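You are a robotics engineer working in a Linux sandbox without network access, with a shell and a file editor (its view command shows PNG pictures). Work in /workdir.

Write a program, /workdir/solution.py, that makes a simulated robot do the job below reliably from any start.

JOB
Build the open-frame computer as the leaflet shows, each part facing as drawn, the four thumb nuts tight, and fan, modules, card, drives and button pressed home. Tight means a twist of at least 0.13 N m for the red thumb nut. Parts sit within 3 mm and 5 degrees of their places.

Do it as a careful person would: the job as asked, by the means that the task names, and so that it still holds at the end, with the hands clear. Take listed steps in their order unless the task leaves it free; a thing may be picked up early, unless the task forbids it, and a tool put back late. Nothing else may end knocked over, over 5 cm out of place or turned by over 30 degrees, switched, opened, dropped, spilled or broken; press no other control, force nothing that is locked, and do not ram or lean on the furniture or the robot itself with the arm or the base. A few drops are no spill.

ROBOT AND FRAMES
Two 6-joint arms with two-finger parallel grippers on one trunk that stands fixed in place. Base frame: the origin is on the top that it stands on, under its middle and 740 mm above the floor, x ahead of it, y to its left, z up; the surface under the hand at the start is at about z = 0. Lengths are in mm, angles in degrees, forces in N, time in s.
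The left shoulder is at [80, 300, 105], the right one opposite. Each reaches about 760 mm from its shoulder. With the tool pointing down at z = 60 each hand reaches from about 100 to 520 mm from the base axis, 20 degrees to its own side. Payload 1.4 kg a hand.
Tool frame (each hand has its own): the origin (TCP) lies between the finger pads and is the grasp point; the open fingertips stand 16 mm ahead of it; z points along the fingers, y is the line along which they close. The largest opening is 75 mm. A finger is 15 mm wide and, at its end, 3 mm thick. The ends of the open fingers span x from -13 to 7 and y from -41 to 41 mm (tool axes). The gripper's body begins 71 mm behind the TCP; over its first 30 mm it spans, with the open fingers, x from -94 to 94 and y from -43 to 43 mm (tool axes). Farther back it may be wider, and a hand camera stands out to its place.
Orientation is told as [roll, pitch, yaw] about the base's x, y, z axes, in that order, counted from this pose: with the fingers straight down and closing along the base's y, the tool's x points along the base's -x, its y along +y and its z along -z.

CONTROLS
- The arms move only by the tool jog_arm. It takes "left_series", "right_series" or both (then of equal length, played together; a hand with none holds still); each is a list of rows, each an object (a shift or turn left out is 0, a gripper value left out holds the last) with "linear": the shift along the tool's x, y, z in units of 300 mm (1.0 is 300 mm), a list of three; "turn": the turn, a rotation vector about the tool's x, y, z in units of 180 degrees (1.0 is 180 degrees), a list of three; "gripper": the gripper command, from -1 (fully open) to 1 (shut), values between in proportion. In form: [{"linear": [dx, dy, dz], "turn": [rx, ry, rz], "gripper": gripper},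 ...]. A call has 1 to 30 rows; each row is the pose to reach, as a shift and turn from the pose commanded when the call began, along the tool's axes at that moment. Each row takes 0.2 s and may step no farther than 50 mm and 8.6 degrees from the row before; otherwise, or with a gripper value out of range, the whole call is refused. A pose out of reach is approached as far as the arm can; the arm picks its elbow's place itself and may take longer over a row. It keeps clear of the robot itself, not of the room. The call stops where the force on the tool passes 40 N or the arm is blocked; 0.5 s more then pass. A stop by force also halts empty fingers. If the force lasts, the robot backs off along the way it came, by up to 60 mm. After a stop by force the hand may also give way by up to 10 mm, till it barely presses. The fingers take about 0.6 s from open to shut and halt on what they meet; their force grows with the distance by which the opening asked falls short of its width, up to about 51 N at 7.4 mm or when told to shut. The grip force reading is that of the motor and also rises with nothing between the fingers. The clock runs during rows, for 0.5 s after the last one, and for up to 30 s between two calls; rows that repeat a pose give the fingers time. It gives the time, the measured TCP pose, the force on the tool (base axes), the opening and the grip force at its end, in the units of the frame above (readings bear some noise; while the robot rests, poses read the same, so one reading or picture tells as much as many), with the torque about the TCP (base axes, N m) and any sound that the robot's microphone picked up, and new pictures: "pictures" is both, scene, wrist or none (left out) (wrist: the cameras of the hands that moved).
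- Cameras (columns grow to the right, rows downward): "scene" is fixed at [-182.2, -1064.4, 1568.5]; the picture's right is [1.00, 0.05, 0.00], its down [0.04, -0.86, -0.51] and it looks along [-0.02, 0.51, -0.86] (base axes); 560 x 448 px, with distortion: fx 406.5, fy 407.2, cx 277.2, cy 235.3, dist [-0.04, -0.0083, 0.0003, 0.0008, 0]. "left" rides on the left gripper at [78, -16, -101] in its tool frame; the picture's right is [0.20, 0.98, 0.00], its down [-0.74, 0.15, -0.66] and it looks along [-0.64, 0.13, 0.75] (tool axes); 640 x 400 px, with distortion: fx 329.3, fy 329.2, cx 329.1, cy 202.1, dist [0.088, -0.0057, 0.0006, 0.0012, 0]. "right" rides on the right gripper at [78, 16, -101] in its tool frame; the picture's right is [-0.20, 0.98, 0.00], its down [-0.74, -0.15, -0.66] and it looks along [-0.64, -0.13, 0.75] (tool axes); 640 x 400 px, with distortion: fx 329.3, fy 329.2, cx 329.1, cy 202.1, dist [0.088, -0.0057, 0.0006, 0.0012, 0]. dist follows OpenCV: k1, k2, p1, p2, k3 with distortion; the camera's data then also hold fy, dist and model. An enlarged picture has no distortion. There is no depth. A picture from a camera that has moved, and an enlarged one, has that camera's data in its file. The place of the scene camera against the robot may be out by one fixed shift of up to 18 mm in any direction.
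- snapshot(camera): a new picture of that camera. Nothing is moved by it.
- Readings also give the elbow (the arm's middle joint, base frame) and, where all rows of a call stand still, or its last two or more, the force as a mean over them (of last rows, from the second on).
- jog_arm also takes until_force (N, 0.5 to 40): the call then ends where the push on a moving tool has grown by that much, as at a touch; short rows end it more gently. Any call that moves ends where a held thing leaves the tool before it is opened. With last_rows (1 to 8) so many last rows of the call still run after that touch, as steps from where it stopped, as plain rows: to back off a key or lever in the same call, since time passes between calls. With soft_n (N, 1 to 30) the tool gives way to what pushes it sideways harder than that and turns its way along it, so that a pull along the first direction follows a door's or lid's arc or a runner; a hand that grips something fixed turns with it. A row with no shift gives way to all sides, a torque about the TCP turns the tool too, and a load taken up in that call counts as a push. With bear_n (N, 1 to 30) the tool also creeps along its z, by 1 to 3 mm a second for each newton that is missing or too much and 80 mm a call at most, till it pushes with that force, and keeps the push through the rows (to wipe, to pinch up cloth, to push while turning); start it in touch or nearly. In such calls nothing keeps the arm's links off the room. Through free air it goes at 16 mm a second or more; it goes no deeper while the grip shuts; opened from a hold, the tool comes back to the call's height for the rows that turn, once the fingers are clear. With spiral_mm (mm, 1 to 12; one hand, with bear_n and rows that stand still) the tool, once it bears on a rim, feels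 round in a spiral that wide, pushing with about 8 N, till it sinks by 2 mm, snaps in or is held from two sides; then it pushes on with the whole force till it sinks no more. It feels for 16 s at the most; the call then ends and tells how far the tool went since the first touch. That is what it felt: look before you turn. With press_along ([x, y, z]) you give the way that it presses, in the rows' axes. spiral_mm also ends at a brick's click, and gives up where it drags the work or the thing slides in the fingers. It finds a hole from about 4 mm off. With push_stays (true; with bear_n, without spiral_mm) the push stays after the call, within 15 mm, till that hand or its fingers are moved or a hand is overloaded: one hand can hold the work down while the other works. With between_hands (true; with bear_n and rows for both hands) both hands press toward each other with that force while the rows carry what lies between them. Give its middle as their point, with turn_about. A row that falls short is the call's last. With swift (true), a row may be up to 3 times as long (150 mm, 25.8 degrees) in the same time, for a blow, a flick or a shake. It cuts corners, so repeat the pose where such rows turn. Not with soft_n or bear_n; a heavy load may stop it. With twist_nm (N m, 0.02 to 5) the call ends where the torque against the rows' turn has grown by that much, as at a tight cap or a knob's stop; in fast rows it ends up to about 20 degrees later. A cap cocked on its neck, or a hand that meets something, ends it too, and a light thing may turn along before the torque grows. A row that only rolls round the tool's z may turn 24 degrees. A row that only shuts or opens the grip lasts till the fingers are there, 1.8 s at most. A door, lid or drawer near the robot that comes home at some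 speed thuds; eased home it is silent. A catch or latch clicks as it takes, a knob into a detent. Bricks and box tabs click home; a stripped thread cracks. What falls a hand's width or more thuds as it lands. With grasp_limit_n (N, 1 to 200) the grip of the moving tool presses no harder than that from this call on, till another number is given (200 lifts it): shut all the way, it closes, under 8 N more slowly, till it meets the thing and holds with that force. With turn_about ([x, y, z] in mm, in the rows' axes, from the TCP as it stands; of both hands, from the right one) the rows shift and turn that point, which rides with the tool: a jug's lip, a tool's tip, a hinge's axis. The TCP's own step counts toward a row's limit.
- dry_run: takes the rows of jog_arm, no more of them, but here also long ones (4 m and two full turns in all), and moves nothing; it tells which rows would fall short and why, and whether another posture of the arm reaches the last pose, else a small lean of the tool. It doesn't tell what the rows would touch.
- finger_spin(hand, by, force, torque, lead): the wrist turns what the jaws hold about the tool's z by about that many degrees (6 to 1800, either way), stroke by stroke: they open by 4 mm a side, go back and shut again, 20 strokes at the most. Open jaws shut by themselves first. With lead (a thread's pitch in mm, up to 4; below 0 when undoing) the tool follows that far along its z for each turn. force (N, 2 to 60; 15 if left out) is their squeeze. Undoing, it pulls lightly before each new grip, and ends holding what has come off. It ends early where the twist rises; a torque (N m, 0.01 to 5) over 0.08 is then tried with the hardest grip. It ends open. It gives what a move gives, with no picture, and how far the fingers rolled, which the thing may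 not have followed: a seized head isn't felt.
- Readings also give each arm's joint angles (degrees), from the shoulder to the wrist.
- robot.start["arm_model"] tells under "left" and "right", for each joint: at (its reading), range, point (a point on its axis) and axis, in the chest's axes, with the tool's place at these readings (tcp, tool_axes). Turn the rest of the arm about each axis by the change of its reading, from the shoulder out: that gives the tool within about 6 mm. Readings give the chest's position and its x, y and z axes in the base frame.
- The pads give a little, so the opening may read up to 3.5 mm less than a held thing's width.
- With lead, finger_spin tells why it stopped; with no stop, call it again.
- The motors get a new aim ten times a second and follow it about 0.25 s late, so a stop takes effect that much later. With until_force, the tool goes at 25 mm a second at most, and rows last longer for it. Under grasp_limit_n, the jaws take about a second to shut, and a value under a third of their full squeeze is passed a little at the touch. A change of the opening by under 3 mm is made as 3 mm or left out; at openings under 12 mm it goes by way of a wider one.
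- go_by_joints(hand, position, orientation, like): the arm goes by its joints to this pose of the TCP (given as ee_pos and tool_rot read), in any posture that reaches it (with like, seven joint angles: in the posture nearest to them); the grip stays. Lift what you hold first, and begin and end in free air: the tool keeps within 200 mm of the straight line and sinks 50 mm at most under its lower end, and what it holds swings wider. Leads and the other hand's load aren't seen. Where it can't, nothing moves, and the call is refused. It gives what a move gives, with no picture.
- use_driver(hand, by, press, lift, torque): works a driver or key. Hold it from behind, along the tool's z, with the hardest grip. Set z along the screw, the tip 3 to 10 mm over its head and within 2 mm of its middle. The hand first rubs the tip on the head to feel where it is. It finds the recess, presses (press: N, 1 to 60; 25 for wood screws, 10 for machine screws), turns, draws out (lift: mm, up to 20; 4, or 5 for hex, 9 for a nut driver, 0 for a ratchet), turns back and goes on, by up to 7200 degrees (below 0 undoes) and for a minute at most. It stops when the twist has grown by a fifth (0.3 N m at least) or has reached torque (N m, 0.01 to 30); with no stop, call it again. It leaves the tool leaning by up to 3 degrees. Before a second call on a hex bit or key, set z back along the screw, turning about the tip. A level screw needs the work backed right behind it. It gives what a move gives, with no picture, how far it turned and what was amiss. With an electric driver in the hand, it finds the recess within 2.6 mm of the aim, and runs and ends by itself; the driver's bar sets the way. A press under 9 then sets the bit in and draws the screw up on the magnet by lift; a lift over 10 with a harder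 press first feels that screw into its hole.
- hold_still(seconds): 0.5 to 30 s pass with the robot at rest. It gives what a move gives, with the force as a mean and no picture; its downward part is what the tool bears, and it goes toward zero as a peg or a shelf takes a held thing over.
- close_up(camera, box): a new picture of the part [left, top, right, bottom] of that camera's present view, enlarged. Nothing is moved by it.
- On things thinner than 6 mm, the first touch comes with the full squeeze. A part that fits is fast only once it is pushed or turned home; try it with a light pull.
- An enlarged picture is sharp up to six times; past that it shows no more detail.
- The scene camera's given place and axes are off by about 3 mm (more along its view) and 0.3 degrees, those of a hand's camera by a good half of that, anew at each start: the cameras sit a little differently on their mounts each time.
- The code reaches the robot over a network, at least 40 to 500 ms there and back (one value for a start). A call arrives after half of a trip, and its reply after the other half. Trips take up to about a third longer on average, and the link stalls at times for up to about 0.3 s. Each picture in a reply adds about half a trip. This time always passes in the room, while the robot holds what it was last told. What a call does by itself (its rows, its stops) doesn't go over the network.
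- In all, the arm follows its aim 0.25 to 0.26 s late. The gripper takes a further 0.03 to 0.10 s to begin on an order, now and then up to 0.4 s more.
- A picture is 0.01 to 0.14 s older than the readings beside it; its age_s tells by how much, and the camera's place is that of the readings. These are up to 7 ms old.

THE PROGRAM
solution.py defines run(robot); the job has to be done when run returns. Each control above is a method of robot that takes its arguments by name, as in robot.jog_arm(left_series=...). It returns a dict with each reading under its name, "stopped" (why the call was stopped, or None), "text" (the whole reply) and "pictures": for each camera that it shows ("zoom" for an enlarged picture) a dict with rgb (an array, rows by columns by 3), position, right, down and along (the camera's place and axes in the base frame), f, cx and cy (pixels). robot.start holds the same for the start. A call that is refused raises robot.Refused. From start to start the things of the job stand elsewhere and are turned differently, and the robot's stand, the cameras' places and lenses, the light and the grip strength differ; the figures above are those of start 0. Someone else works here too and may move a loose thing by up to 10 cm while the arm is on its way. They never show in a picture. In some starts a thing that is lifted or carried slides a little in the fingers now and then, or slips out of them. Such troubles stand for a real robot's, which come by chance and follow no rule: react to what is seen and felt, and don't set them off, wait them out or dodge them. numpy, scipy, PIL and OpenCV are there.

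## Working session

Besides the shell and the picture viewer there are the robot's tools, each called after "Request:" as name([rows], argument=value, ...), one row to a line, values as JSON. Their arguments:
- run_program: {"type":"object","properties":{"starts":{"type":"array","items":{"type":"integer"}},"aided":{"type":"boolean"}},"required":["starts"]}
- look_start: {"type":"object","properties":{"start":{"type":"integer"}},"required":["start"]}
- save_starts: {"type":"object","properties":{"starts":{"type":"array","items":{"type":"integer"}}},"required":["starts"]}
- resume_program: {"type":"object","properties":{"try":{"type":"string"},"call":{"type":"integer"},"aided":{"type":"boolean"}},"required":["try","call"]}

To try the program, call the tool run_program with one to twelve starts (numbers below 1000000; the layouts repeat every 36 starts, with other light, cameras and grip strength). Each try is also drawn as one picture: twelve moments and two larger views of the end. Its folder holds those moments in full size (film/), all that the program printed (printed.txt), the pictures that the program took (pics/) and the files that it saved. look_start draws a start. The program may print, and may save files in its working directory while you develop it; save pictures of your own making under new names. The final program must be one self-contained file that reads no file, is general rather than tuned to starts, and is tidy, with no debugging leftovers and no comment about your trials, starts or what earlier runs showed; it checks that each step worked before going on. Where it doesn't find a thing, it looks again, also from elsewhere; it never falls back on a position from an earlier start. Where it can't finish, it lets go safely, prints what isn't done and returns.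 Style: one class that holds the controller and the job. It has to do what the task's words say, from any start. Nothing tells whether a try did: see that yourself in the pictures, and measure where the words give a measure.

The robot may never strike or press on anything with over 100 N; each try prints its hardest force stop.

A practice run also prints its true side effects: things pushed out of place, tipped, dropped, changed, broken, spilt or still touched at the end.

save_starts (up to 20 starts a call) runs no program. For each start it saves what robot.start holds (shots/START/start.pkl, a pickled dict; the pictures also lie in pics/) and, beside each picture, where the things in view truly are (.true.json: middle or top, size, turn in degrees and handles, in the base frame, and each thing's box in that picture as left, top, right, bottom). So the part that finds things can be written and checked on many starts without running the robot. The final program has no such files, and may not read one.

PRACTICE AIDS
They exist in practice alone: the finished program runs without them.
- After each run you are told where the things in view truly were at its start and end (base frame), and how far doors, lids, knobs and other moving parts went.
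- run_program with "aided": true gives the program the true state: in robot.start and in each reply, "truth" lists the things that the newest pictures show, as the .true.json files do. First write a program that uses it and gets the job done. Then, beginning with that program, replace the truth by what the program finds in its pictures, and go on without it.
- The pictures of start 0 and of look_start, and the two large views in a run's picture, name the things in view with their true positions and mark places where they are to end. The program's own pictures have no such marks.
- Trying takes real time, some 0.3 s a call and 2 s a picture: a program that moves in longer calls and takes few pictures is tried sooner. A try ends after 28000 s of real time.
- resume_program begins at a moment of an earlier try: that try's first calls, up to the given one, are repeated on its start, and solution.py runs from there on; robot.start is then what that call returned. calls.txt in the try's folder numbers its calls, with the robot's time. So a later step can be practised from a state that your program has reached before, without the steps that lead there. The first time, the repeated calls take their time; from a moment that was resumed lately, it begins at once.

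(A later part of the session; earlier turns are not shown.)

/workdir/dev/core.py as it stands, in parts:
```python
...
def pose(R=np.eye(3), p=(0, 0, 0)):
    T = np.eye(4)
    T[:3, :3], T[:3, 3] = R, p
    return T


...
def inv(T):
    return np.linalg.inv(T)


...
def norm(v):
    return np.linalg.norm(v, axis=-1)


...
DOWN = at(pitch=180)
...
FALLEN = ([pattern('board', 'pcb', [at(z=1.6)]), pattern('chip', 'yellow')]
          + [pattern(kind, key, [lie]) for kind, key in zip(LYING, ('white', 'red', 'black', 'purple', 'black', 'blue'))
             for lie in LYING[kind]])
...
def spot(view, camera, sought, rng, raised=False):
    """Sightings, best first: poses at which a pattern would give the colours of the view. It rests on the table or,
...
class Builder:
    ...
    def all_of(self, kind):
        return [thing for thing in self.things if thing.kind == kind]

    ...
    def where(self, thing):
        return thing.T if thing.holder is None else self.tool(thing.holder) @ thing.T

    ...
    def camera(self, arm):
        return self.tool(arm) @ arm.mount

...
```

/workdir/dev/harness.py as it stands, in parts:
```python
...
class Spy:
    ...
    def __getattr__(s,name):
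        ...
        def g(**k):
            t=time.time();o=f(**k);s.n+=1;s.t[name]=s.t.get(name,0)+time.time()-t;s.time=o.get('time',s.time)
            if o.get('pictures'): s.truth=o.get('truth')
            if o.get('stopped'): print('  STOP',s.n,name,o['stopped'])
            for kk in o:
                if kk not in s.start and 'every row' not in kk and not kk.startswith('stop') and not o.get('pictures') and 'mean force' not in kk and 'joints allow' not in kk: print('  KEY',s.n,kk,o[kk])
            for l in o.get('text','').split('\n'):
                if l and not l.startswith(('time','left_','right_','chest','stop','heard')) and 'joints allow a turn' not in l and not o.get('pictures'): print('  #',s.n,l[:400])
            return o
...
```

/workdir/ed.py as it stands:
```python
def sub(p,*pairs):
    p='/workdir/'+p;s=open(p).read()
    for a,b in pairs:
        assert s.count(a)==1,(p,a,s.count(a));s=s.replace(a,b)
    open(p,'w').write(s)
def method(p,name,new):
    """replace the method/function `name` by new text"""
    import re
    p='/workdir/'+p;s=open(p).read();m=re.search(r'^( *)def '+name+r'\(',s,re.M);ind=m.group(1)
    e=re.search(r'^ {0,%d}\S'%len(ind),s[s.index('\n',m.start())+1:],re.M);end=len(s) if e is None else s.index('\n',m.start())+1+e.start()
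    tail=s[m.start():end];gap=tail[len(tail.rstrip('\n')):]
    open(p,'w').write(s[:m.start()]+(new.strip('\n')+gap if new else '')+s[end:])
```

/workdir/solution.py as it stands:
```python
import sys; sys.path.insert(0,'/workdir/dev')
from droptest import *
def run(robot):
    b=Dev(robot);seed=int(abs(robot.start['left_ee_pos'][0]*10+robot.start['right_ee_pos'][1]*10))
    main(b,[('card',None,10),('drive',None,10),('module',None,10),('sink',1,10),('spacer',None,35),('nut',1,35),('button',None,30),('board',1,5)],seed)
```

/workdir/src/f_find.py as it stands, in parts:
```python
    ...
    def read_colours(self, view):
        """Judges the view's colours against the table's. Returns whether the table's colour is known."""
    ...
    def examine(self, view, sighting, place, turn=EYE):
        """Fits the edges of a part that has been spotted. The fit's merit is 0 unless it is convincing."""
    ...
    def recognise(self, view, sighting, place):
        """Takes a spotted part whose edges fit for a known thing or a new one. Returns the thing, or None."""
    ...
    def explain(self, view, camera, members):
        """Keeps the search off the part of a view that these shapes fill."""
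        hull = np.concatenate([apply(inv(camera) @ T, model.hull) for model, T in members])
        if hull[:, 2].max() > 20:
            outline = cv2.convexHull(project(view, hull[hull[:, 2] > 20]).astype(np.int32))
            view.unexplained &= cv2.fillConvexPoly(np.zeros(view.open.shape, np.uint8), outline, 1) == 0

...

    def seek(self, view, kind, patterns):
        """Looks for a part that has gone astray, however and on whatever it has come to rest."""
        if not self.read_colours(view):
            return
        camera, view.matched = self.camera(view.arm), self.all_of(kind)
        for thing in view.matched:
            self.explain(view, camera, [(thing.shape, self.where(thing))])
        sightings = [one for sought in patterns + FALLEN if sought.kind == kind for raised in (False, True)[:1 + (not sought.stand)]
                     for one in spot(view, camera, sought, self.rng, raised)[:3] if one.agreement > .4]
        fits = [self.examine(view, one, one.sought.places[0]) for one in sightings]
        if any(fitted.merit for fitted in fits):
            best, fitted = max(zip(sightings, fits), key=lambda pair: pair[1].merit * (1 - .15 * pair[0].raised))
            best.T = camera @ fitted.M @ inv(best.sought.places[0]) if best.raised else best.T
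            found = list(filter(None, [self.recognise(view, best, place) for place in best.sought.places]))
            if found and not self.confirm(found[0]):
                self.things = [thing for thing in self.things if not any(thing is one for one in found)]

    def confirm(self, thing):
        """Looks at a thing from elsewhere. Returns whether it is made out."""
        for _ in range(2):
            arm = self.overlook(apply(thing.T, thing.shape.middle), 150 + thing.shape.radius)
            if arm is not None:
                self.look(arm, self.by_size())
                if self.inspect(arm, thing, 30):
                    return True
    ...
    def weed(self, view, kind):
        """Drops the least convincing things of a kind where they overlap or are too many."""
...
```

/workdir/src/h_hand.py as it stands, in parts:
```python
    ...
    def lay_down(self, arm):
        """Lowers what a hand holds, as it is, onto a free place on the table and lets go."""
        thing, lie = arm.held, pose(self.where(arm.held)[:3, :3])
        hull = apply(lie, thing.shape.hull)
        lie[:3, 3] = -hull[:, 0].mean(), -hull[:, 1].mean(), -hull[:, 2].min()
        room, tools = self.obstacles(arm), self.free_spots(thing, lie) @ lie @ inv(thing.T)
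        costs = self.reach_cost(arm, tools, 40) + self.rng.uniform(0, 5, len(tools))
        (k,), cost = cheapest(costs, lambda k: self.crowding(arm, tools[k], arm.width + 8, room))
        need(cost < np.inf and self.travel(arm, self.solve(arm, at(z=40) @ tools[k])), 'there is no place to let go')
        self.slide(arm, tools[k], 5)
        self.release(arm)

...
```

```bash
cd /workdir; for s in 67 70; do echo == $s; grep -v "KEY\|CHECKPOINT" runs/043_start$s/log.txt | cut -c1-260; done
```

```text
== 67
  # 6 every row is in reach
  # 13 every row is in reach
  # 16 every row is in reach
  # 20 every row is in reach
  # 24 every row is in reach
  # 28 every row is in reach
  # 32 every row is in reach
  # 36 every row is in reach
  # 40 every row is in reach
[43 80s 54r] NO ROUTE left [-79.07 -18.58  19.3   73.35   1.24  76.13] [-107.83  -20.13   19.82   74.08    1.1    76.57]
  # 45 every row is in reach
  # 50 every row is in reach
  # 54 every row is in reach
  # 58 every row is in reach
  # 62 every row is in reach
  # 66 every row is in reach
  # 70 every row is in reach
  # 74 every row is in reach
  # 78 every row is in reach
  # 82 every row is in reach
  # 86 every row is in reach
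  # 90 every row is in reach
  # 94 every row is in reach
  # 98 every row is in reach
  # 102 every row is in reach
  # 106 every row is in reach
[109 205s 131r] NO ROUTE right [ 79.24 -15.91  17.47  72.45  -1.7  -76.46] [106.41 -17.59  18.33  72.98  -1.18 -78.17]
  # 111 every row is in reach
  # 116 every row is in reach
  # 120 every row is in reach
  # 124 every row is in reach
  # 128 every row is in reach
  # 132 every row is in reach
  # 136 every row is in reach
  # 140 every row is in reach
  # 144 every row is in reach
  # 148 every row is in reach
  # 162 every row is in reach
[163 298s 181r] DROP card [ 323. -277.   77.  -92.    3.   -0.]
[165 300s 182r] it slipped out of the fingers
  # 169 every row is in reach
  # 173 every row is in reach
[177 325s 194r] SEARCHED card [array([ 304.6, -270.2,    9.2,   15.6,   89.6,   92.1])] TRUE [([315.0, -303.0, 9.0], 14.0, 90)]
[177 325s 201r] WAY card [ 305. -270.   16.] 23.8 [('right', 316, [-1, -10, 35, 120, 0, -90]), ('left', 192, [0, 54, 58, 90, -10, 0])] 
  # 179 every row is in reach
  # 194 every row is in reach
  # 199 every row is in reach
[214 388s 234r] RESULT card OK 0 left 17.8
[215 388s 235r] TRUE [([320.0, -48.0, 310.0], -14.0, 71)] [302. -88. 297. -13.  -0. -71.]
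[215 388s 235r]   trouble card there is no place to let go
[217 392s 237r] SEARCHED card [array([302.6, -87.3, 297.2, -12.8,  -0.4, -71.4])] TRUE [([320.0, -48.0, 310.0], -14.0, 71)]
[217 392s 237r] WAY card [303. -87. -13.] 8.8 [('left', 192, [0, 54, 58, 90, -10, 0])] 
[217 392s 237r] RESULT card OK 1 left 17.5
[218 392s 238r] TRUE [([320.0, -48.0, 310.0], -14.0, 71)] [302. -88. 298. -13.  -0. -72.]
[218 392s 238r]   trouble card there is no place to let go
[220 396s 240r] SEARCHED card [array([302.6, -87.1, 297.3, -12.8,  -0.3, -71.7])] TRUE [([320.0, -48.0, 310.0], -14.0, 71)]
[220 396s 240r] WAY card [303. -87. -13.] 10.8 [('left', 192, [0, 54, 58, 90, -10, 0])] 
[220 396s 240r] RESULT card OK 2 left 17.5
[221 396s 241r] TRUE [([320.0, -48.0, 310.0], -14.0, 71)] [302. -88. 298. -13.  -0. -72.]
[221 396s 241r]   trouble card there is no place to let go
[223 399s 243r] SEARCHED card [array([302.8, -87.1, 297.2, -12.8,  -0.3, -71.7])] TRUE [([320.0, -48.0, 310.0], -14.0, 71)]
[223 399s 243r] WAY card [303. -87. -13.] 12.7 [('left', 192, [0, 54, 58, 90, -10, 0])] 
[223 399s 243r] RESULT card OK 3 left 17.5
[224 399s 244r] TRUE [([320.0, -48.0, 310.0], -14.0, 71)] [302. -88. 298. -13.  -0. -72.]
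[224 399s 244r]   trouble card there is no place to let go
[224 399s 244r] RESULT card FAILED
[224 399s 244r] there is no place to let go
  # 227 every row is in reach
  # 232 every row is in reach
[245 440s 263r] no drop place
[245 440s 263r] DROP drive [425. 536.  39. -61.   0.   3.]
[247 444s 264r] it slipped out of the fingers
  # 251 every row is in reach
  # 255 every row is in reach
[258 464s 278r] SEARCHED drive [array([433.2, 485.8,   3.4, -58.3,  -2.1,  -1.3]), array([406.4, 525.1,   4.5, -61.3,   3. ,   1.5])] TRUE [([459.0, 497.0, 54.0], -62.0, 0), ([437.0, 531.0, 59.0], -62.0, 10)]
[258 464s 278r] WAY drive [406. 525. -61.] 10.2 [('left', 30, [0, -12, 88, 90, -70, 0])] 
  # 260 every row is in reach
[265 475s 285r]   trouble drive it is not where it was seen
  # 269 every row is in reach
  # 273 every row is in reach
  # 278 every row is in reach
  # 282 every row is in reach
[286 514s 307r] SEARCHED drive [array([439. , 494.2,   4.1, -60.5,  -0.6,  -0.2]), array([439.2, 495. ,   4. , -61. ,  -0. ,  -0. ]), array([408.2, 527.6,   4. , -63.3,   2.3,   0.1])] TRUE [([459.0, 497.0, 54.0], -62.0, 0), ([437.0, 531.0, 59.0], -62.0, 10)]
[286 514s 308r] WAY drive [408. 528. -63.] 9.5 [('left', 30, [0, -12, 88, 90, -70, 0])] 
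  # 288 every row is in reach
[309 550s 323r] RESULT drive OK 1 left 6.0
[310 550s 324r] TRUE [([459.0, 497.0, 54.0], -61.0, 0), ([439.0, 532.0, 94.0], -61.0, 11)] [426. 534.  45. -60.  -1.  10.]
  # 312 every row is in reach
  # 320 every row is in reach
[336 614s 360r] no drop place
[336 614s 360r] DROP module [ 502.  328.   21. -106.    1.    5.]
[338 616s 361r] it slipped out of the fingers
  # 342 every row is in reach
  # 347 every row is in reach
  # 353 every row is in reach
  # 357 every row is in reach
[361 664s 390r] SEARCHED module [array([ 501.9,  328.2,    4.1, -105.7,   -0.1,    7.5]), array([ 502.2,  328.2,    4. , -105.7,   -0. ,    8.2]), array([ 463. ,  339.1,    4.1, -105.7,   -0. ,    7. ])] TRUE [([478.0, 341.0, 21.0], -107.0, 8), ([516.0, 330.0,
[361 664s 390r] WAY module [ 502.  328. -106.] 11.4 [('left', 107, [0, 0, 26, 180, -10, 0]), ('right', 245, [54, 0, 17, 0, 0, 180]), ('left', 98, [0, 0, 26, 0, -30, 0])] 
  # 363 every row is in reach
  # 381 every row is in reach
  # 386 every row is in reach
[392 715s 421r]   trouble module it is not where it was seen
[394 720s 423r] SEARCHED module [array([ 501.8,  328.2,    4.1, -105.7,   -0.2,    7.5]), array([ 324.3,  -13.5,  316.5, -175.7,    6.1,   88.8]), array([ 463.2,  339. ,    4.1, -105.8,    0. ,    7.4])] TRUE [([478.0, 341.0, 21.0], -107.0, 8), ([331.0, 7.0, 3
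[394 720s 423r] WAY module [ 324.  -13. -176.] 13.1 [('left', 107, [0, 0, 26, 180, -10, 0]), ('right', 247, [54, 0, 17, 0, 20, 180]), ('left', 96, [0, 0, 26, 0, -40, 0])] 
  # 396 every row is in reach
  # 401 every row is in reach
  # 423 every row is in reach
  # 428 every row is in reach
  # 433 every row is in reach
[448 814s 486r] RESULT module OK 1 left 5.8
[449 814s 487r] TRUE [([478.0, 341.0, 21.0], -107.0, 8), ([298.0, -48.0, 233.0], -12.0, 83)] [286. -71. 232. -11.   0. -83.]
[449 814s 488r]   trouble module there is no place to let go
[451 819s 489r] SEARCHED module [array([ 501.8,  328.2,    4.1, -105.7,   -0.1,    7.6]), array([285.6, -69.5, 232.2, -10.7,   0.2, -83.2]), array([ 463.1,  339. ,    4.1, -105.8,   -0. ,    7.6])] TRUE [([478.0, 341.0, 21.0], -107.0, 8), ([298.0, -48.0, 233.0
[451 819s 489r] WAY module [286. -69. -11.] 5.6 [('left', 96, [0, 0, 26, 0, -40, 0])] 
[451 819s 489r] RESULT module OK 2 left 5.8
[452 819s 491r] TRUE [([478.0, 341.0, 21.0], -107.0, 8), ([298.0, -48.0, 233.0], -12.0, 83)] [286. -71. 232. -11.   0. -83.]
[452 819s 491r]   trouble module there is no place to let go
[454 822s 492r] SEARCHED module [array([ 501.8,  328.2,    4.1, -105.7,   -0.1,    7.6]), array([285.5, -69.4, 232.2, -10.7,   0.3, -83.3]), array([ 463.1,  339. ,    4.1, -105.8,   -0. ,    7.6])] TRUE [([478.0, 341.0, 21.0], -107.0, 8), ([298.0, -48.0, 233.0
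[454 822s 492r] WAY module [286. -69. -11.] 7.6 [('left', 96, [0, 0, 26, 0, -40, 0])] 
[454 822s 492r] RESULT module OK 3 left 5.8
[455 822s 494r] TRUE [([478.0, 341.0, 21.0], -107.0, 8), ([298.0, -48.0, 233.0], -12.0, 83)] [286. -71. 232. -11.   0. -83.]
[455 822s 494r]   trouble module there is no place to let go
[455 822s 494r] RESULT module FAILED
[455 822s 494r] there is no place to let go
  # 458 every row is in reach
  # 463 every row is in reach
[469 847s 510r] could not drop sink it is not where it was seen
  # 473 every row is in reach
  # 478 every row is in reach
  # 492 every row is in reach
[493 894s 534r] DROP spacer [431. 207. 106. 125.  30.   7.]
[495 897s 535r] it slipped out of the fingers
  # 499 every row is in reach
  # 503 every row is in reach
[507 918s 547r] SEARCHED spacer [array([437.2, 192.5,   6.5, 111.2,  90. ,  -1.7])] TRUE [([449.0, 203.0, 6.0], 22.0, 90), ([409.0, -192.0, 8.0], 73.0, 0)]
[507 918s 557r] WAY spacer [437. 192. 111.] inf [('left', 0, [0, 0, 14, 0, -60, 0])] 
  # 509 every row is in reach
  # 523 every row is in reach
[527 964s 576r]   trouble spacer it is out of reach
  # 531 every row is in reach
  # 535 every row is in reach
[538 980s 585r] SEARCHED spacer [array([ 162.5,  141.1,    6.5,  -80.4,   90. , -174.7])] TRUE [([176.0, 157.0, 6.0], 3.0, 90), ([409.0, -192.0, 8.0], 73.0, 0)]
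[538 980s 595r] WAY spacer [163. 141. -80.] 18.6 [('left', 340, [-4, 0, 8, 180, 45, 0])] 
  # 540 every row is in reach
[552 1013s 608r] RESULT spacer OK 1 left 11.0
[553 1013s 609r] TRUE [([177.0, 156.0, 43.0], 3.0, 91), ([409.0, -192.0, 8.0], 73.0, 0), ([233.0, -282.0, 8.0], -84.0, 0)] [162. 140.  43.  79.  89. -15.]
  # 555 every row is in reach
  # 561 every row is in reach
  # 574 every row is in reach
[576 1053s 631r] DROP nut [322. 128.  89.  41.  -4.  -4.]
[578 1056s 632r] it slipped out of the fingers
  # 582 every row is in reach
  # 587 every row is in reach
[591 1082s 643r] SEARCHED nut [array([ 391.8,  135.7,   24.3, -173.1,   90. ,   49.1])] TRUE [([289.0, -444.0, 10.0], -32.0, 0), ([399.0, 146.0, 24.0], 47.0, 90), ([270.0, -385.0, 10.0], 165.0, 0), ([467.0, -119.0, 10.0], 85.0, 0)]
[591 1082s 653r] WAY nut [ 392.  136. -173.] 16.0 [('left', 341, [-3, 0, 13, 180, 50, 0])] 
  # 593 every row is in reach
[604 1110s 664r] RESULT nut OK 0 left 15.5
[605 1110s 665r] TRUE [([289.0, -444.0, 10.0], -32.0, 0), ([398.0, 146.0, 42.0], 47.0, 90), ([270.0, -385.0, 10.0], 165.0, 0), ([467.0, -119.0, 10.0], 85.0, 0)] [391. 135.  42. -70.  89. 152.]
  # 607 every row is in reach
  # 613 every row is in reach
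  # 627 every row is in reach
[628 1151s 686r] DROP button [436. 217.  85. 151.  -3.   9.]
[630 1154s 687r] it slipped out of the fingers
  # 634 every row is in reach
  # 638 every row is in reach
  # 642 every row is in reach
  # 648 every row is in reach
  # 653 every row is in reach
  # 657 every row is in reach
  # 661 every row is in reach
  # 665 every row is in reach
  # 670 every row is in reach
  # 675 every row is in reach
  # 679 every row is in reach
  # 683 every row is in reach
  # 687 every row is in reach
  # 691 every row is in reach
  # 695 every row is in reach
  # 699 every row is in reach
[702 1273s 744r] NO ROUTE left [-86.84 -14.61  14.94  73.96  -0.01  45.28] [-116.53  -15.89   15.19   74.23    0.58   43.87]
[703 1274s 744r] NO ROUTE left [-86.93 -14.59  14.92  73.96   0.01  45.19] [-104.28  -13.04   12.48   74.35   -3.17  -13.79]
  # 705 every row is in reach
  # 709 every row is in reach
  # 713 every row is in reach
  # 717 every row is in reach
  # 721 every row is in reach
  # 725 every row is in reach
  # 729 every row is in reach
[732 1314s 766r] NO ROUTE left [ 88.77  -9.67  10.4   73.44   0.79 -19.25] [-89.51 -21.18  21.24  74.51  -6.06 -78.81]
  # 734 every row is in reach
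  # 739 every row is in reach
  # 743 every row is in reach
  # 747 every row is in reach
  # 751 every row is in reach
  # 755 every row is in reach
  # 759 every row is in reach
  # 763 every row is in reach
  # 767 every row is in reach
  # 771 every row is in reach
  # 775 every row is in reach
  # 779 every row is in reach
  # 783 every row is in reach
  # 787 every row is in reach
  # 792 every row is in reach
[796 1412s 817r] NO ROUTE right [ 29.27  -0.24   3.68  71.24  -1.09 -43.1 ] [ 56.07  -1.07   4.    70.96  -1.01 -44.47]
  # 798 every row is in reach
[802 1424s 824r] NO ROUTE right [ 84.29 -12.12  13.57  71.9   -1.17 -44.69] [112.03 -13.66  14.52  72.54  -1.11 -45.58]
  # 804 every row is in reach
[806 1430s 825r] NO ROUTE right [ 84.33 -12.1   13.52  71.92  -1.18 -44.66] [85.92 -9.4  10.36 72.77  2.36 13.18]
  # 808 every row is in reach
[811 1439s 830r] NO ROUTE right [58.68 -7.72  9.58 72.42  2.43 14.5 ] [32.69  2.19  0.09 71.92  1.48 16.85]
  # 813 every row is in reach
  # 818 every row is in reach
  # 822 every row is in reach
  # 826 every row is in reach
  # 830 every row is in reach
[833 1471s 846r] NO ROUTE right [-106.98  -13.8    14.33   73.59   -0.67   19.08] [ 89.36 -18.32  19.91  72.75   5.24  78.09]
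  # 835 every row is in reach
[839 1482s 851r] NO ROUTE right [ 62.52 -17.    19.01  72.46   5.22  79.99] [38.4  -6.91 11.59 69.78  3.82 83.97]
  # 841 every row is in reach
  # 846 every row is in reach
  # 850 every row is in reach
  # 854 every row is in reach
  # 858 every row is in reach
[860 1512s 868r] SEARCHED button [] TRUE [([426.0, 183.0, 16.0], -138.0, 143)]
[860 1512s 868r] RESULT button not found
  # 862 every row is in reach
  # 866 every row is in reach
  # 882 every row is in reach
[883 1552s 888r] DROP board [ 287.  122.   71. -110.   -4.    2.]
[885 1554s 888r] it slipped out of the fingers
  # 889 every row is in reach
  # 894 every row is in reach
[898 1590s 911r] SEARCHED board [array([ 275.1,  123.5,   44.6, -114.9,    0.4,   -1.5])] TRUE [([291.0, 129.0, 60.0], -116.0, 2)]
[898 1590s 911r] WAY board [ 275.  124. -115.] 2.3 [('left', 2, [2, 64, 12, 0, -10, 0])] 
  # 900 every row is in reach
[911 1613s 924r] RESULT board OK 0 left 42.8
[912 1613s 926r] TRUE [([289.0, 130.0, 82.0], -116.0, 2)] [ 273.  126.   67. -115.    0.   -2.]
  # 914 every row is in reach
  # 920 every row is in reach
[922 1637s 935r] times {'go_by_joints': 85, 'close_up': 76, 'jog_arm': 348, 'dry_run': 23, 'snapshot': 77, 'route': 17, 'fit': 53}
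== 70
  # 6 every row is in reach
  # 13 every row is in reach
  # 16 every row is in reach
  # 20 every row is in reach
  # 24 every row is in reach
  # 28 every row is in reach
  # 32 every row is in reach
  # 36 every row is in reach
  # 40 every row is in reach
[43 93s 58r] NO ROUTE left [-81.26 -18.19  18.95  73.92   2.12  74.76] [-110.18  -18.98   19.39   73.63    2.19   74.52]
  # 45 every row is in reach
  # 50 every row is in reach
  # 54 every row is in reach
  # 58 every row is in reach
  # 62 every row is in reach
  # 66 every row is in reach
  # 70 every row is in reach
  # 74 every row is in reach
  # 78 every row is in reach
  # 82 every row is in reach
  # 86 every row is in reach
  # 90 every row is in reach
  # 94 every row is in reach
  # 98 every row is in reach
  # 102 every row is in reach
  # 106 every row is in reach
[109 234s 136r] NO ROUTE right [ 82.09 -17.27  18.25  73.41  -1.64 -73.73] [110.04 -18.21  18.63  73.36  -2.14 -74.77]
  # 111 every row is in reach
  # 116 every row is in reach
  # 120 every row is in reach
  # 124 every row is in reach
  # 128 every row is in reach
  # 132 every row is in reach
  # 136 every row is in reach
  # 140 every row is in reach
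  # 144 every row is in reach
  # 148 every row is in reach
  # 161 every row is in reach
[162 352s 198r] DROP card [ 390. -173.   65. -108.    4.    3.]
[164 355s 199r] it slipped out of the fingers
  # 168 every row is in reach
  # 172 every row is in reach
[176 383s 212r] SEARCHED card [array([ 466.4, -150.2,    8.6,  152.8,   79.3,  -87.9])] TRUE [([439.0, -185.0, 24.0], 149.0, 90)]
[176 383s 214r] WAY card [ 466. -150.  153.] 23.7 [('left', 314, [-2, -10, 35, 140, 0, -90]), ('right', 268, [0, 54, 42, 90, 90, 0]), ('left', 102, [0, 0, 58, 90, -10, 0])] 
  # 178 every row is in reach
  # 181 every row is in reach
  # 207 every row is in reach
  # 211 every row is in reach
  # 230 every row is in reach
  # 234 every row is in reach
[255 522s 287r] RESULT card OK 0 left 17.7
[256 522s 288r] TRUE [([336.0, 47.0, 321.0], -88.0, 98)] [373.  27. 332. -84.  72. 121.]
[256 522s 288r]   trouble card there is no place to let go
[258 528s 290r] SEARCHED card [array([372.2,  28.2, 330.7, -84.7,  71.4, 120.5])] TRUE [([336.0, 47.0, 321.0], -88.0, 98)]
[258 528s 290r] WAY card [372.  28. -85.] 3.2 [('left', 102, [0, 0, 58, 90, -10, 0])] 
[258 528s 290r] RESULT card OK 1 left 17.7
[259 528s 291r] TRUE [([336.0, 47.0, 321.0], -88.0, 98)] [373.  28. 331. -84.  72. 121.]
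[259 528s 291r]   trouble card there is no place to let go
[261 533s 292r] SEARCHED card [array([372.5,  28.6, 330.3, -84.5,  71.5, 120.7])] TRUE [([336.0, 47.0, 321.0], -88.0, 98)]
[261 533s 293r] WAY card [373.  29. -84.] 5.2 [('left', 102, [0, 0, 58, 90, -10, 0])] 
[261 533s 293r] RESULT card OK 2 left 17.7
[262 533s 293r] TRUE [([336.0, 48.0, 320.0], -88.0, 98)] [373.  28. 330. -84.  72. 121.]
[262 533s 294r]   trouble card there is no place to let go
[264 538s 296r] SEARCHED card [array([372.7,  29. , 329.7, -84.6,  71.6, 120.5])] TRUE [([336.0, 48.0, 320.0], -88.0, 98)]
[264 538s 296r] WAY card [373.  29. -85.] 7.2 [('left', 102, [0, 0, 58, 90, -10, 0])] 
[264 538s 296r] RESULT card OK 3 left 17.7
[265 538s 297r] TRUE [([336.0, 48.0, 320.0], -88.0, 98)] [374.  28. 330. -85.  72. 120.]
[265 538s 297r]   trouble card there is no place to let go
[265 538s 297r] RESULT card FAILED
[265 538s 297r] there is no place to let go
  # 268 every row is in reach
  # 272 every row is in reach
  # 294 every row is in reach
[297 609s 325r] DROP drive [313. -85. 103. -83.  -2.  10.]
[299 612s 326r] it slipped out of the fingers
  # 303 every row is in reach
  # 308 every row is in reach
[311 638s 343r] SEARCHED drive [array([ 256.5, -178.4,    9. ,   69.1,   73.7,  -86. ])] TRUE [([411.0, 641.0, 54.0], -47.0, 0), ([208.0, -152.0, 13.0], 66.0, 90)]
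[311 638s 350r] WAY drive [ 256. -178.   69.] 45.1 [('left', 273, [-7, 0, 62, 180, 30, 0]), ('right', 162, [0, 0, 18, -90, 20, -180]), ('left', 62, [0, 0, 88, 90, -60, 0])] 
  # 313 every row is in reach
  # 332 every row is in reach
  # 337 every row is in reach
  # 352 every row is in reach
  # 356 every row is in reach
[371 756s 418r] RESULT drive OK 0 left 6.1
[372 756s 419r] TRUE [([411.0, 641.0, 54.0], -47.0, 0), ([247.0, 7.0, 264.0], -19.0, 103)] [ 215.  -31.  278.  -18.  -61. -119.]
[372 756s 419r]   trouble drive there is no place to let go
[374 763s 421r] SEARCHED drive [array([ 214.6,  -30. ,  277.9,  -17.8,  -61.1, -119.3])] TRUE [([411.0, 641.0, 54.0], -47.0, 0), ([247.0, 7.0, 264.0], -19.0, 103)]
[374 763s 421r] WAY drive [215. -30. -18.] 6.0 [('left', 62, [0, 0, 88, 90, -60, 0])] 
[374 763s 421r] RESULT drive OK 1 left 6.1
[375 763s 422r] TRUE [([411.0, 641.0, 54.0], -47.0, 0), ([247.0, 7.0, 265.0], -18.0, 103)] [ 215.  -31.  278.  -18.  -61. -119.]
[375 763s 423r]   trouble drive there is no place to let go
[377 767s 424r] SEARCHED drive [array([ 214.6,  -30.2,  277.9,  -17.8,  -61.1, -119.4])] TRUE [([411.0, 641.0, 54.0], -47.0, 0), ([247.0, 7.0, 265.0], -18.0, 103)]
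[377 767s 424r] WAY drive [215. -30. -18.] 8.1 [('left', 62, [0, 0, 88, 90, -60, 0])] 
[377 767s 424r] RESULT drive OK 2 left 6.1
[378 767s 425r] TRUE [([411.0, 641.0, 54.0], -47.0, 0), ([246.0, 7.0, 265.0], -18.0, 103)] [ 215.  -31.  278.  -18.  -61. -119.]
[378 767s 425r]   trouble drive there is no place to let go
[380 772s 427r] SEARCHED drive [array([ 214.5,  -30.2,  278. ,  -17.8,  -61.1, -119.5])] TRUE [([411.0, 641.0, 54.0], -47.0, 0), ([246.0, 7.0, 265.0], -18.0, 103)]
[380 772s 427r] WAY drive [214. -30. -18.] 10.1 [('left', 62, [0, 0, 88, 90, -60, 0])] 
[380 772s 427r] RESULT drive OK 3 left 6.1
[381 772s 428r] TRUE [([411.0, 641.0, 54.0], -47.0, 0), ([246.0, 7.0, 265.0], -18.0, 103)] [ 215.  -31.  278.  -18.  -61. -119.]
[381 772s 428r]   trouble drive there is no place to let go
[381 772s 428r] RESULT drive FAILED
[381 772s 428r] there is no place to let go
  # 384 every row is in reach
  # 389 every row is in reach
[403 817s 447r] no drop place
[403 817s 447r] DROP module [510. 429.  22. -92.   0.   5.]
[405 821s 449r] it slipped out of the fingers
  # 409 every row is in reach
  # 413 every row is in reach
  # 418 every row is in reach
  # 423 every row is in reach
[426 865s 479r] SEARCHED module [array([466.6, 428.5,   4. , -92.2,   0. ,   1.5]), array([466.4, 427.4,   4. , -92.1,   0. ,   0.9])] TRUE [([470.0, 424.0, 21.0], -93.0, 2), ([500.0, 424.0, 14.0], -97.0, 90)]
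[426 865s 479r] WAY module [467. 429. -92.] 3.1 [('left', 105, [0, 0, 26, 180, 0, 0])] 
  # 428 every row is in reach
[441 893s 493r] RESULT module OK 0 left 6.0
[442 893s 494r] TRUE [([471.0, 425.0, 41.0], -93.0, 3), ([499.0, 424.0, 14.0], -97.0, 90)] [468. 430.  24. -92.   1.   3.]
  # 444 every row is in reach
  # 450 every row is in reach
[456 933s 521r] could not drop sink it is not where it was seen
  # 460 every row is in reach
  # 473 every row is in reach
[474 976s 547r] DROP spacer [ 262. -205.  103. -168.    5.   37.]
[476 979s 549r] it slipped out of the fingers
  # 480 every row is in reach
  # 484 every row is in reach
  # 488 every row is in reach
[491 1007s 564r] SEARCHED spacer [array([ 268. , -191. ,    6.5, -120.7,   90. , -179.3])] TRUE [([531.0, -265.0, 8.0], -122.0, 0), ([229.0, -132.0, 8.0], -16.0, 0), ([269.0, -184.0, 6.0], -32.0, 90)]
[491 1007s 574r] WAY spacer [ 268. -191. -121.] 27.4 [('right', 329, [-2, 0, 8, 0, -65, 0])] [172. 150.  17.]
  # 493 every row is in reach
  # 497 every row is in reach
[527 1091s 607r]   trouble spacer the fingers missed it
[529 1095s 608r] SEARCHED spacer [array([ 268. , -190.8,    6.4, -121.4,   90. , -179.5])] TRUE [([531.0, -265.0, 8.0], -122.0, 0), ([229.0, -132.0, 8.0], -16.0, 0), ([269.0, -184.0, 6.0], -32.0, 90)]
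[529 1095s 617r] WAY spacer [ 268. -191. -121.] inf [('left', 0, [0, 0, 14, 0, -60, 0])] 
  # 531 every row is in reach
[560 1154s 639r]   trouble spacer the fingers missed it
[562 1158s 640r] SEARCHED spacer [array([ 265.7, -193.5,    1.9,   58.2,   89.6,   -0.9])] TRUE [([531.0, -265.0, 8.0], -122.0, 0), ([229.0, -132.0, 8.0], -16.0, 0), ([269.0, -184.0, 6.0], -32.0, 90)]
[562 1158s 649r] WAY spacer [ 266. -193.   58.] inf [('left', 0, [0, 0, 14, 0, -60, 0])] 
[562 1158s 649r]   trouble spacer it is out of reach
  # 566 every row is in reach
  # 570 every row is in reach
  # 575 every row is in reach
[579 1197s 662r] SEARCHED spacer [array([ 536. , -263.4,   -0. ,  -73.7,   -0. ,    0. ])] TRUE [([531.0, -265.0, 8.0], -122.0, 0), ([229.0, -132.0, 8.0], -16.0, 0), ([269.0, -184.0, 6.0], -32.0, 90)]
[579 1197s 680r] WAY spacer [ 536. -263.  -74.] 6.6 [('right', 56, [0, 0, 11, 60, -20, 0])] [123.  78. 163.]
  # 581 every row is in reach
  # 600 every row is in reach
[608 1272s 710r] WAY spacer [124.  79.  13.] 1.0 [('left', 227, [0, 0, 11, -105, 0, 0])] 
  # 610 every row is in reach
  # 615 every row is in reach
[627 1318s 726r] RESULT spacer OK 3 left 11.4
[628 1318s 727r] TRUE [([125.0, 82.0, 43.0], -36.0, 0)] [125.  78.  34.  12.  -0.  -0.]
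  # 630 every row is in reach
  # 636 every row is in reach
  # 652 every row is in reach
[653 1372s 752r] DROP nut [ 293.  243.  109. -122.    2.   27.]
[655 1375s 753r] it slipped out of the fingers
  # 659 every row is in reach
  # 664 every row is in reach
  # 668 every row is in reach
[671 1402s 765r] SEARCHED nut [array([ 289.6,  191.1,   23.7, -122.5,   89.9,  140.7])] TRUE [([292.0, 202.0, 24.0], 6.0, 90)]
[671 1402s 778r] WAY nut [ 290.  191. -123.] 15.9 [('left', 341, [-3, 0, 13, 180, 50, 0])] 
  # 673 every row is in reach
[685 1440s 792r] RESULT nut OK 0 left 15.6
[686 1440s 793r] TRUE [([291.0, 202.0, 43.0], 6.0, 90), ([216.0, -105.0, 8.0], 144.0, 90), ([142.0, -140.0, 10.0], -13.0, 0), ([425.0, -177.0, 8.0], -180.0, 90)] [290. 191.  43. -82.  89. 180.]
  # 688 every row is in reach
  # 694 every row is in reach
[709 1493s 819r] no drop place
[709 1493s 819r] DROP button [ 477.  157.   18. -143.   -0.    1.]
[711 1497s 821r] it slipped out of the fingers
  # 715 every row is in reach
  # 719 every row is in reach
[722 1512s 830r] SEARCHED button [array([477.3, 155.9,  -0. , -17.2,  -0.1,   0. ])] TRUE [([478.0, 155.0, 12.0], -144.0, 0)]
[722 1512s 835r] WAY button [477. 156. -17.] 3.7 [('left', 100, [0, 0, 22, 105, 30, 0])] 
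  # 724 every row is in reach
[741 1547s 848r] RESULT button OK 0 left 25.1
[742 1547s 849r] TRUE [([479.0, 155.0, 31.0], -143.0, 0)] [477. 156.  19. -17.   0.  -1.]
  # 744 every row is in reach
  # 752 every row is in reach
  # 768 every row is in reach
[769 1623s 888r] DROP board [ 291.  247.   74. -102.    4.   -2.]
[771 1626s 889r] it slipped out of the fingers
  # 775 every row is in reach
  # 780 every row is in reach
[784 1658s 909r] SEARCHED board [array([303.2, 222.7,  33.8, -99. ,   3.5,  -3. ])] TRUE [([295.0, 246.0, 53.0], -103.0, 9)]
[784 1658s 909r] WAY board [303. 223. -99.] 2.8 [('left', 11, [2, 64, 12, 180, 10, 0])] 
  # 786 every row is in reach
[799 1687s 925r] RESULT board OK 0 left 42.8
[800 1687s 927r] TRUE [([295.0, 246.0, 77.0], -103.0, 9)] [ 295.  223.   52. -103.    5.   -2.]
  # 802 every row is in reach
  # 809 every row is in reach
[812 1722s 942r] times {'go_by_joints': 78, 'close_up': 93, 'jog_arm': 379, 'dry_run': 25, 'snapshot': 52, 'route': 21, 'fit': 54}
```

```bash
cd /workdir; cat src/c_wspot.py; cat ed.py; cat final.py
```

```text
# ---------------------------------------------------------------- spotting parts by their colours

TONES = dict(wood=(-.1, 0, 0, .3, .06, .11), black=(-1.15, -.23, -.46, .33, .09, .13), hole=(-1.3, -.24, -.48, .4, .09, .13),
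             grey=(-.35, -.25, -.48, .33, .05, .08), steel=(-.1, -.23, -.44, .42, .08, .11),
             plate=(.25, -.26, -.5, .3, .05, .07), white=(.3, -.23, -.44, .33, .05, .09), cream=(.4, -.22, -.36, .25, .05, .08),
             pcb=(-.47, -.85, -.46, .33, .22, .1), green=(-.22, -.97, -.24, .25, .2, .09), blue=(-.8, -.78, -1.28, .45, .24, .27),
             purple=(-.2, .1, -.97, .33, .11, .16), red=(-.96, 1.25, .55, .42, .33, .3), orange=(-.09, .37, .66, .33, .11, .25),
             yellow=(.2, -.12, .6, .25, .08, .2), teal=(-.9, -.38, -.58, .36, .18, .15))
OUTLOOKS = np.array([(np.sqrt(1 - z * z) * np.cos(2.4 * k), np.sqrt(1 - z * z) * np.sin(2.4 * k), z)
                     for k, z in enumerate(np.linspace(.2, .995, 48))])
SAMPLES = 120
CHART = np.stack(np.meshgrid(np.arange(0, 900, 5), np.arange(-900, 900, 5), 0), -1)[:, :, 0]
CONVINCING = .27


def pattern(kind, key, places=(EYE,), stand=None, load=()):
    """How parts of a kind may rest: the colour that marks them, their poses over a point of the table, their stand,
    and the shapes and poses of what lies on them."""
    members = [(SHAPES[kind], place) for place in places] + ([(SHAPES[stand], EYE)] if stand else []) + list(load)
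    corners = np.concatenate([apply(place, model.hull) for model, place in members])
    return Record(kind=kind, key=list(TONES).index(key), places=places, stand=stand, members=members, portraits=None,
                  middle=(corners.min(0) + corners.max(0)) / 2, radius=norm(np.ptp(corners, axis=0)) / 2)


DELIVERED = [pattern('frame', 'black', [at(z=PLATE_Z)]), pattern('board', 'pcb', [at(z=21.6)], 'board_stand'),
             pattern('card', 'green', [at(-1.2, 0, 4)], 'card_stand'),
             pattern('drive', 'blue', [at(20, 0, 4), at(-20, 0, 4)], 'drive_stand'),
             pattern('module', 'purple', [at(0, 18.9, 4), at(0, -18.9, 4)], 'module_stand'),
             pattern('sink', 'black'), pattern('fan', 'white'), pattern('chip', 'yellow', [at(z=14)], 'chip_stand'),
             pattern('button', 'green'), pattern('nut', 'red'), pattern('spacer', 'white')]
LEFT_OVER = ([pattern('drive', 'blue', [at(x, 0, 4)], 'drive_stand') for x in (20, -20)]
             + [pattern('module', 'purple', [at(0, y, 4)], 'module_stand') for y in (18.9, -18.9)])
FALLEN = ([pattern('board', 'pcb', [at(z=1.6)]), pattern('chip', 'yellow')]
          + [pattern(kind, key, [lie]) for kind, key in zip(LYING, ('white', 'red', 'black', 'purple', 'black', 'blue'))
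             for lie in LYING[kind]])


def portraits(sought):
    """For each outlook on a pattern: points on and round it, and the colours that show there."""
    if sought.portraits is None:
        rng, grid, distance = np.random.default_rng(0), np.linspace(-1.15, 1.15, 64) * sought.radius, 250 + sought.radius
        aims = np.array([(x, y, distance) for y in grid for x in grid])
        aims, rows = aims / norm(aims)[:, None], []
        for outlook in OUTLOOKS:
            camera = pose(Rotation.align_vectors([-outlook], [[0, 0, 1]])[0].as_matrix(), sought.middle + distance * outlook)
            ranges, hit, _, _ = cast([(model, inv(camera) @ place) for model, place in sought.members], aims, camera[2, :3])
            colours = np.array([0 if h < 0 else list(TONES).index(sought.members[h // 1000][0].names[h % 1000]) for h in hit])
            away, nearest = distance_transform_edt(hit.reshape(64, 64) < 0, return_indices=True)
            points = apply(camera, aims * ranges.reshape(64, 64)[tuple(nearest)].reshape(-1, 1))
            useful = ((away == 0) | (away > 1.5) & (away < 6)).ravel()
            chance = useful * np.maximum(np.bincount(colours[useful])[colours], 20) ** -.6
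            rows.append(np.c_[points, colours][rng.choice(len(aims), SAMPLES, p=chance / chance.sum())])
        sought.portraits = np.array(rows, np.float32)
    return sought.portraits


def colour_maps(tones):
    """For each colour and pixel, how well the two agree, from 0 to 1. The last map is for all that things may lie on."""
    table = np.array(list(TONES.values()), np.float32)
    maps = [1 / (1 + (((tones - row[:3]) ** 2 @ row[3:] ** -2) / 6) ** 2) for row in table]
    return np.array(maps + [np.max([maps[list(TONES).index(ground)] for ground in ('wood', 'plate', 'pcb', 'grey')], 0)])


def likeness(view, sought, M, raised):
    """For poses of a pattern in the camera frame: the share of it that lies in view, and how well its colours agree there."""
    eyes = -np.einsum('nij,ni->nj', M[:, :3, :3], M[:, :3, 3]) - sought.middle
    rows, M = portraits(sought)[(eyes @ OUTLOOKS.T).argmax(1)], M.astype(np.float32)
    X, colours = rows[..., :3] @ M[:, :3, :3].transpose(0, 2, 1) + M[:, None, :3, 3], rows[..., 3].astype(int)
    u, v = (np.clip(X[..., axis] * (float(view.f) / np.maximum(X[..., 2], 1)) + float(view.centre[axis] + .5), 0,
                    view.open.shape[1 - axis] - 1).astype(int) for axis in (0, 1))
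    shown, cells = view.open[v, u], colours + len(TONES) * np.arange(len(M))[:, None]
    agreeing = shown * view.maps[colours - raised * (colours == 0), v, u]
    whole, seen, agreed = (np.bincount(cells.ravel(), np.ravel(weights), len(M) * len(TONES)).reshape(len(M), -1)
                           for weights in (np.ones(cells.shape), shown, agreeing))
    weights, key = seen + 25 * (np.arange(len(TONES)) == sought.key), sought.key
    share = np.minimum(seen[:, 1:].sum(1) / whole[:, 1:].sum(1).clip(1), 1.3 * seen[:, key] / whole[:, key].clip(1))
    return share, np.exp((weights * np.log((agreed + .1) / (seen + 1) + .03)).sum(1) / weights.sum(1))


def on_table(points):
    return (points[..., 0] > -20) & (points[..., 0] < 700) & (np.abs(points[..., 1]) < 860)


def spot(view, camera, sought, rng, raised=False):
    """Sightings, best first: poses at which a pattern would give the colours of the view. It rests on the table or,
    if raised, at any height and slant on other things."""
    radius, back, marks = sought.radius, inv(camera), portraits(sought).reshape(-1, 4)
    marks = marks[marks[:, 3] == sought.key, :3]
    _, blobs, stats, _ = cv2.connectedComponentsWithStats((view.unexplained & (view.maps[sought.key] > .5)).astype(np.uint8))
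    v, u = np.nonzero((blobs > 0) & (stats[blobs, 4] > 5))
    if not len(u):
        return []
    chance = stats[blobs[v, u], 4] ** (-.3 if radius > 100 else -.7)
    k = rng.choice(len(u), min(4000 if radius > 25 else 1200, 400 + 4 * len(u)), p=chance / chance.sum())
    sight, marks = rays(view, np.c_[u[k], v[k]]) @ camera[:3, :3].T, marks[rng.integers(len(marks), size=len(k))]
    yaws, heights = rng.uniform(0, 2 * np.pi, len(k)), raised * rng.uniform(5, 45, len(k))
    hits = camera[:3, 3] + sight * (marks[:, 2:] + heights[:, None] - camera[2, 3]) / sight[:, 2:]
    centres = hits[:, :2] @ [1, 1j] - marks[:, :2] @ [1, 1j] * np.exp(1j * yaws)

    def poses(guesses):
        T = np.tile(EYE, (len(guesses), 1, 1))
        T[:, :3, :3], T[:, :3, 3] = Rotation.from_euler('xyz', guesses[:, 3:]).as_matrix(), guesses[:, :3]
        return T

    def merit(guesses):
        share, agreement = likeness(view, sought, back @ poses(guesses), raised)
        likely = on_table(guesses[:, :2]) & (guesses[:, 2] > -3) & (guesses[:, 2] < 75) & (norm(guesses[:, 3:5]) < .7)
        return agreement * np.minimum(share / (.45 if radius > 100 else .7), 1) * likely

    guesses, best = np.c_[centres.real, centres.imag, heights, 0 * yaws, 0 * yaws, yaws], []
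    merits = merit(guesses)
    while len(best) < 12 and merits.max() > .2:
        best.append(guesses[merits.argmax()])
        alike = (radius < 25) | (np.cos(guesses[:, 5] - best[-1][5]) > .8)
        merits[alike & (norm(guesses[:, :2] - best[-1][:2]) < .4 * radius + 4)] = 0
    if not best:
        return []
    best, slant = np.array(best), raised * (radius > 25)
    for scale in np.geomspace(.14, .012, 20 if raised else 9):
        steps = rng.normal(0, scale, (len(best), 30, 6)) * (np.arange(30) > 0)[:, None]
        trials = best[:, None] + steps * [radius, radius, 0, slant, slant, 1.3]
        trials[..., :3] += .7 * raised * steps[..., 2:3] * (trials[..., :3] - camera[:3, 3])
        merits = merit(trials.reshape(-1, 6)).reshape(-1, 30)
        best = trials[np.arange(len(best)), merits.argmax(1)]
    return sorted((Record(sought=sought, T=T, agreement=agreement, raised=raised)
                   for agreement, T in zip(merits.max(1), poses(best))), key=lambda sighting: -sighting.agreement)


def sub(p,*pairs):
    p='/workdir/'+p;s=open(p).read()
    for a,b in pairs:
        assert s.count(a)==1,(p,a,s.count(a));s=s.replace(a,b)
    open(p,'w').write(s)
def method(p,name,new):
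    """replace the method/function `name` by new text"""
    import re
    p='/workdir/'+p;s=open(p).read();m=re.search(r'^( *)def '+name+r'\(',s,re.M);ind=m.group(1)
    e=re.search(r'^ {0,%d}\S'%len(ind),s[s.index('\n',m.start())+1:],re.M);end=len(s) if e is None else s.index('\n',m.start())+1+e.start()
    tail=s[m.start():end];gap=tail[len(tail.rstrip('\n')):]
    open(p,'w').write(s[:m.start()]+(new.strip('\n')+gap if new else '')+s[end:])
"""Makes the single-file solution from src/."""
import glob,re,ast,builtins
s=''
for f in sorted(glob.glob('/workdir/src/[a-y]_*.py')):
    t=open(f).read()
    s=s.rstrip('\n')+('\n\n\n' if s and not t.lstrip('\n').startswith(' ') else '\n\n' if s else '')+t.lstrip('\n')
s=re.sub(r'^ *self\.note\(.*\)\n','',s,flags=re.M)
s=s.replace("self.snapped, self.aim = False, (thing, goal)","self.snapped = False")
s=s.rstrip('\n')+'\n\n\ndef run(robot):\n    Builder(robot).build()\n'
s=re.sub(r'\n{4,}','\n\n\n',s)
open('/workdir/dev/final_solution.py','w').write(s)
tree=ast.parse(s);names=[n.id for n in ast.walk(tree) if isinstance(n,ast.Name) and isinstance(n.ctx,ast.Load)]+[n.attr for n in ast.walk(tree) if isinstance(n,ast.Attribute) and isinstance(n.ctx,ast.Load)]
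defs=[n.name for n in ast.walk(tree) if isinstance(n,ast.FunctionDef)]+[n.id for n in ast.walk(tree) if isinstance(n,ast.Name) and isinstance(n.ctx,ast.Store)]+[a.asname or a.name for n in ast.walk(tree) if isinstance(n,(ast.Import,ast.ImportFrom)) for a in n.names]
args=[a.arg for n in ast.walk(tree) if isinstance(n,ast.arguments) for a in n.args+[x for x in (n.vararg,n.kwarg) if x]]+[n.name for n in ast.walk(tree) if isinstance(n,(ast.ExceptHandler,ast.ClassDef))]
print('unused:',sorted(set(defs)-set(names)-{'_','run','__init__'}))
print('undefined:',sorted({n.id for n in ast.walk(tree) if isinstance(n,ast.Name)}-set(defs)-set(args)-set(dir(builtins))))
L=s.split('\n');print(len(L),'lines;',sum(len(l)>130 for l in L),'over 130;',sum(len(l)>120 for l in L),'over 120; max',max(map(len,L)))
```

```bash
cd /workdir; cat > /tmp/e.py <<'EOF'
from ed import *
method('src/f_find.py','seek','''
    def seek(self, view, kind, patterns):
        """Looks for a part that has gone astray, however and on whatever it has come to rest."""
        def vacant(sighting):
            return [place for place in sighting.sought.places
                    if all(norm((sighting.T @ place - self.where(thing))[:3, 3]) > 13 for thing in view.matched)]

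        if not self.read_colours(view):
            return
        camera, view.matched = self.camera(view.arm), self.all_of(kind)
        for thing in view.matched:
            self.explain(view, camera, [(thing.shape, self.where(thing))])
        sightings = [one for sought in patterns + FALLEN if sought.kind == kind for raised in (False, True)[:1 + (not sought.stand)]
                     for one in spot(view, camera, sought, self.rng, raised)[:3] if one.agreement > .4 and vacant(one)]
        fits = [self.examine(view, one, vacant(one)[0]) for one in sightings]
        if any(fitted.merit for fitted in fits):
            best, fitted = max(zip(sightings, fits), key=lambda pair: pair[1].merit * (1 - .15 * pair[0].raised))
            best.T = camera @ fitted.M @ inv(best.sought.places[0]) if best.raised else best.T
            found = list(filter(None, [self.recognise(view, best, place) for place in vacant(best)]))
            if found and not self.confirm(found[0]):
                self.things = [thing for thing in self.things if not any(thing is one for one in found)]
            view.matched = self.all_of(kind)
            self.weed(view, kind)
''')
sub('src/h_hand.py',('''        """Lowers what a hand holds, as it is, onto a free place on the table and lets go."""
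        thing, lie = arm.held, pose(self.where(arm.held)[:3, :3])
''','''        """Lowers what a hand holds onto a free place on the table and lets go."""
        thing, tool = arm.held, self.tool(arm)
        lie = pose(((tool if tool[2, 2] < -.6 else DOWN) @ thing.T)[:3, :3])
'''))
sub('dev/harness.py',("('time','left_','right_','chest','stop','heard')","('time','left_','right_','chest','stop','heard','every row is')"))
EOF
python /tmp/e.py; ./mk.sh; python final.py; grep -n "LYING" -A6 src/b_shapes.py | head -30
```

```text
unused: []
undefined: []
2177 lines; 13 over 130; 84 over 120; max 145
201:LYING = dict(spacer=[at(-8, 0, 6.5, pitch=90)], nut=[at(-13, 0, 8.8, pitch=90)], button=[at(-17, 0, 13.5, pitch=90)],
202-             module=[at(0, 17.15 * side, 3.3, roll=90 * side) for side in (1, -1)],
203-             card=[at(0, -35.25 * side, 8.9, 90, 90 * side) for side in (1, -1)],
204-             drive=[at(-50 * side, 0, 3.4, pitch=90 * side) for side in (1, -1)])
205-
```

```bash
cd /workdir; cp dev/final_solution.py solution.py
```

```text
(no output)
```

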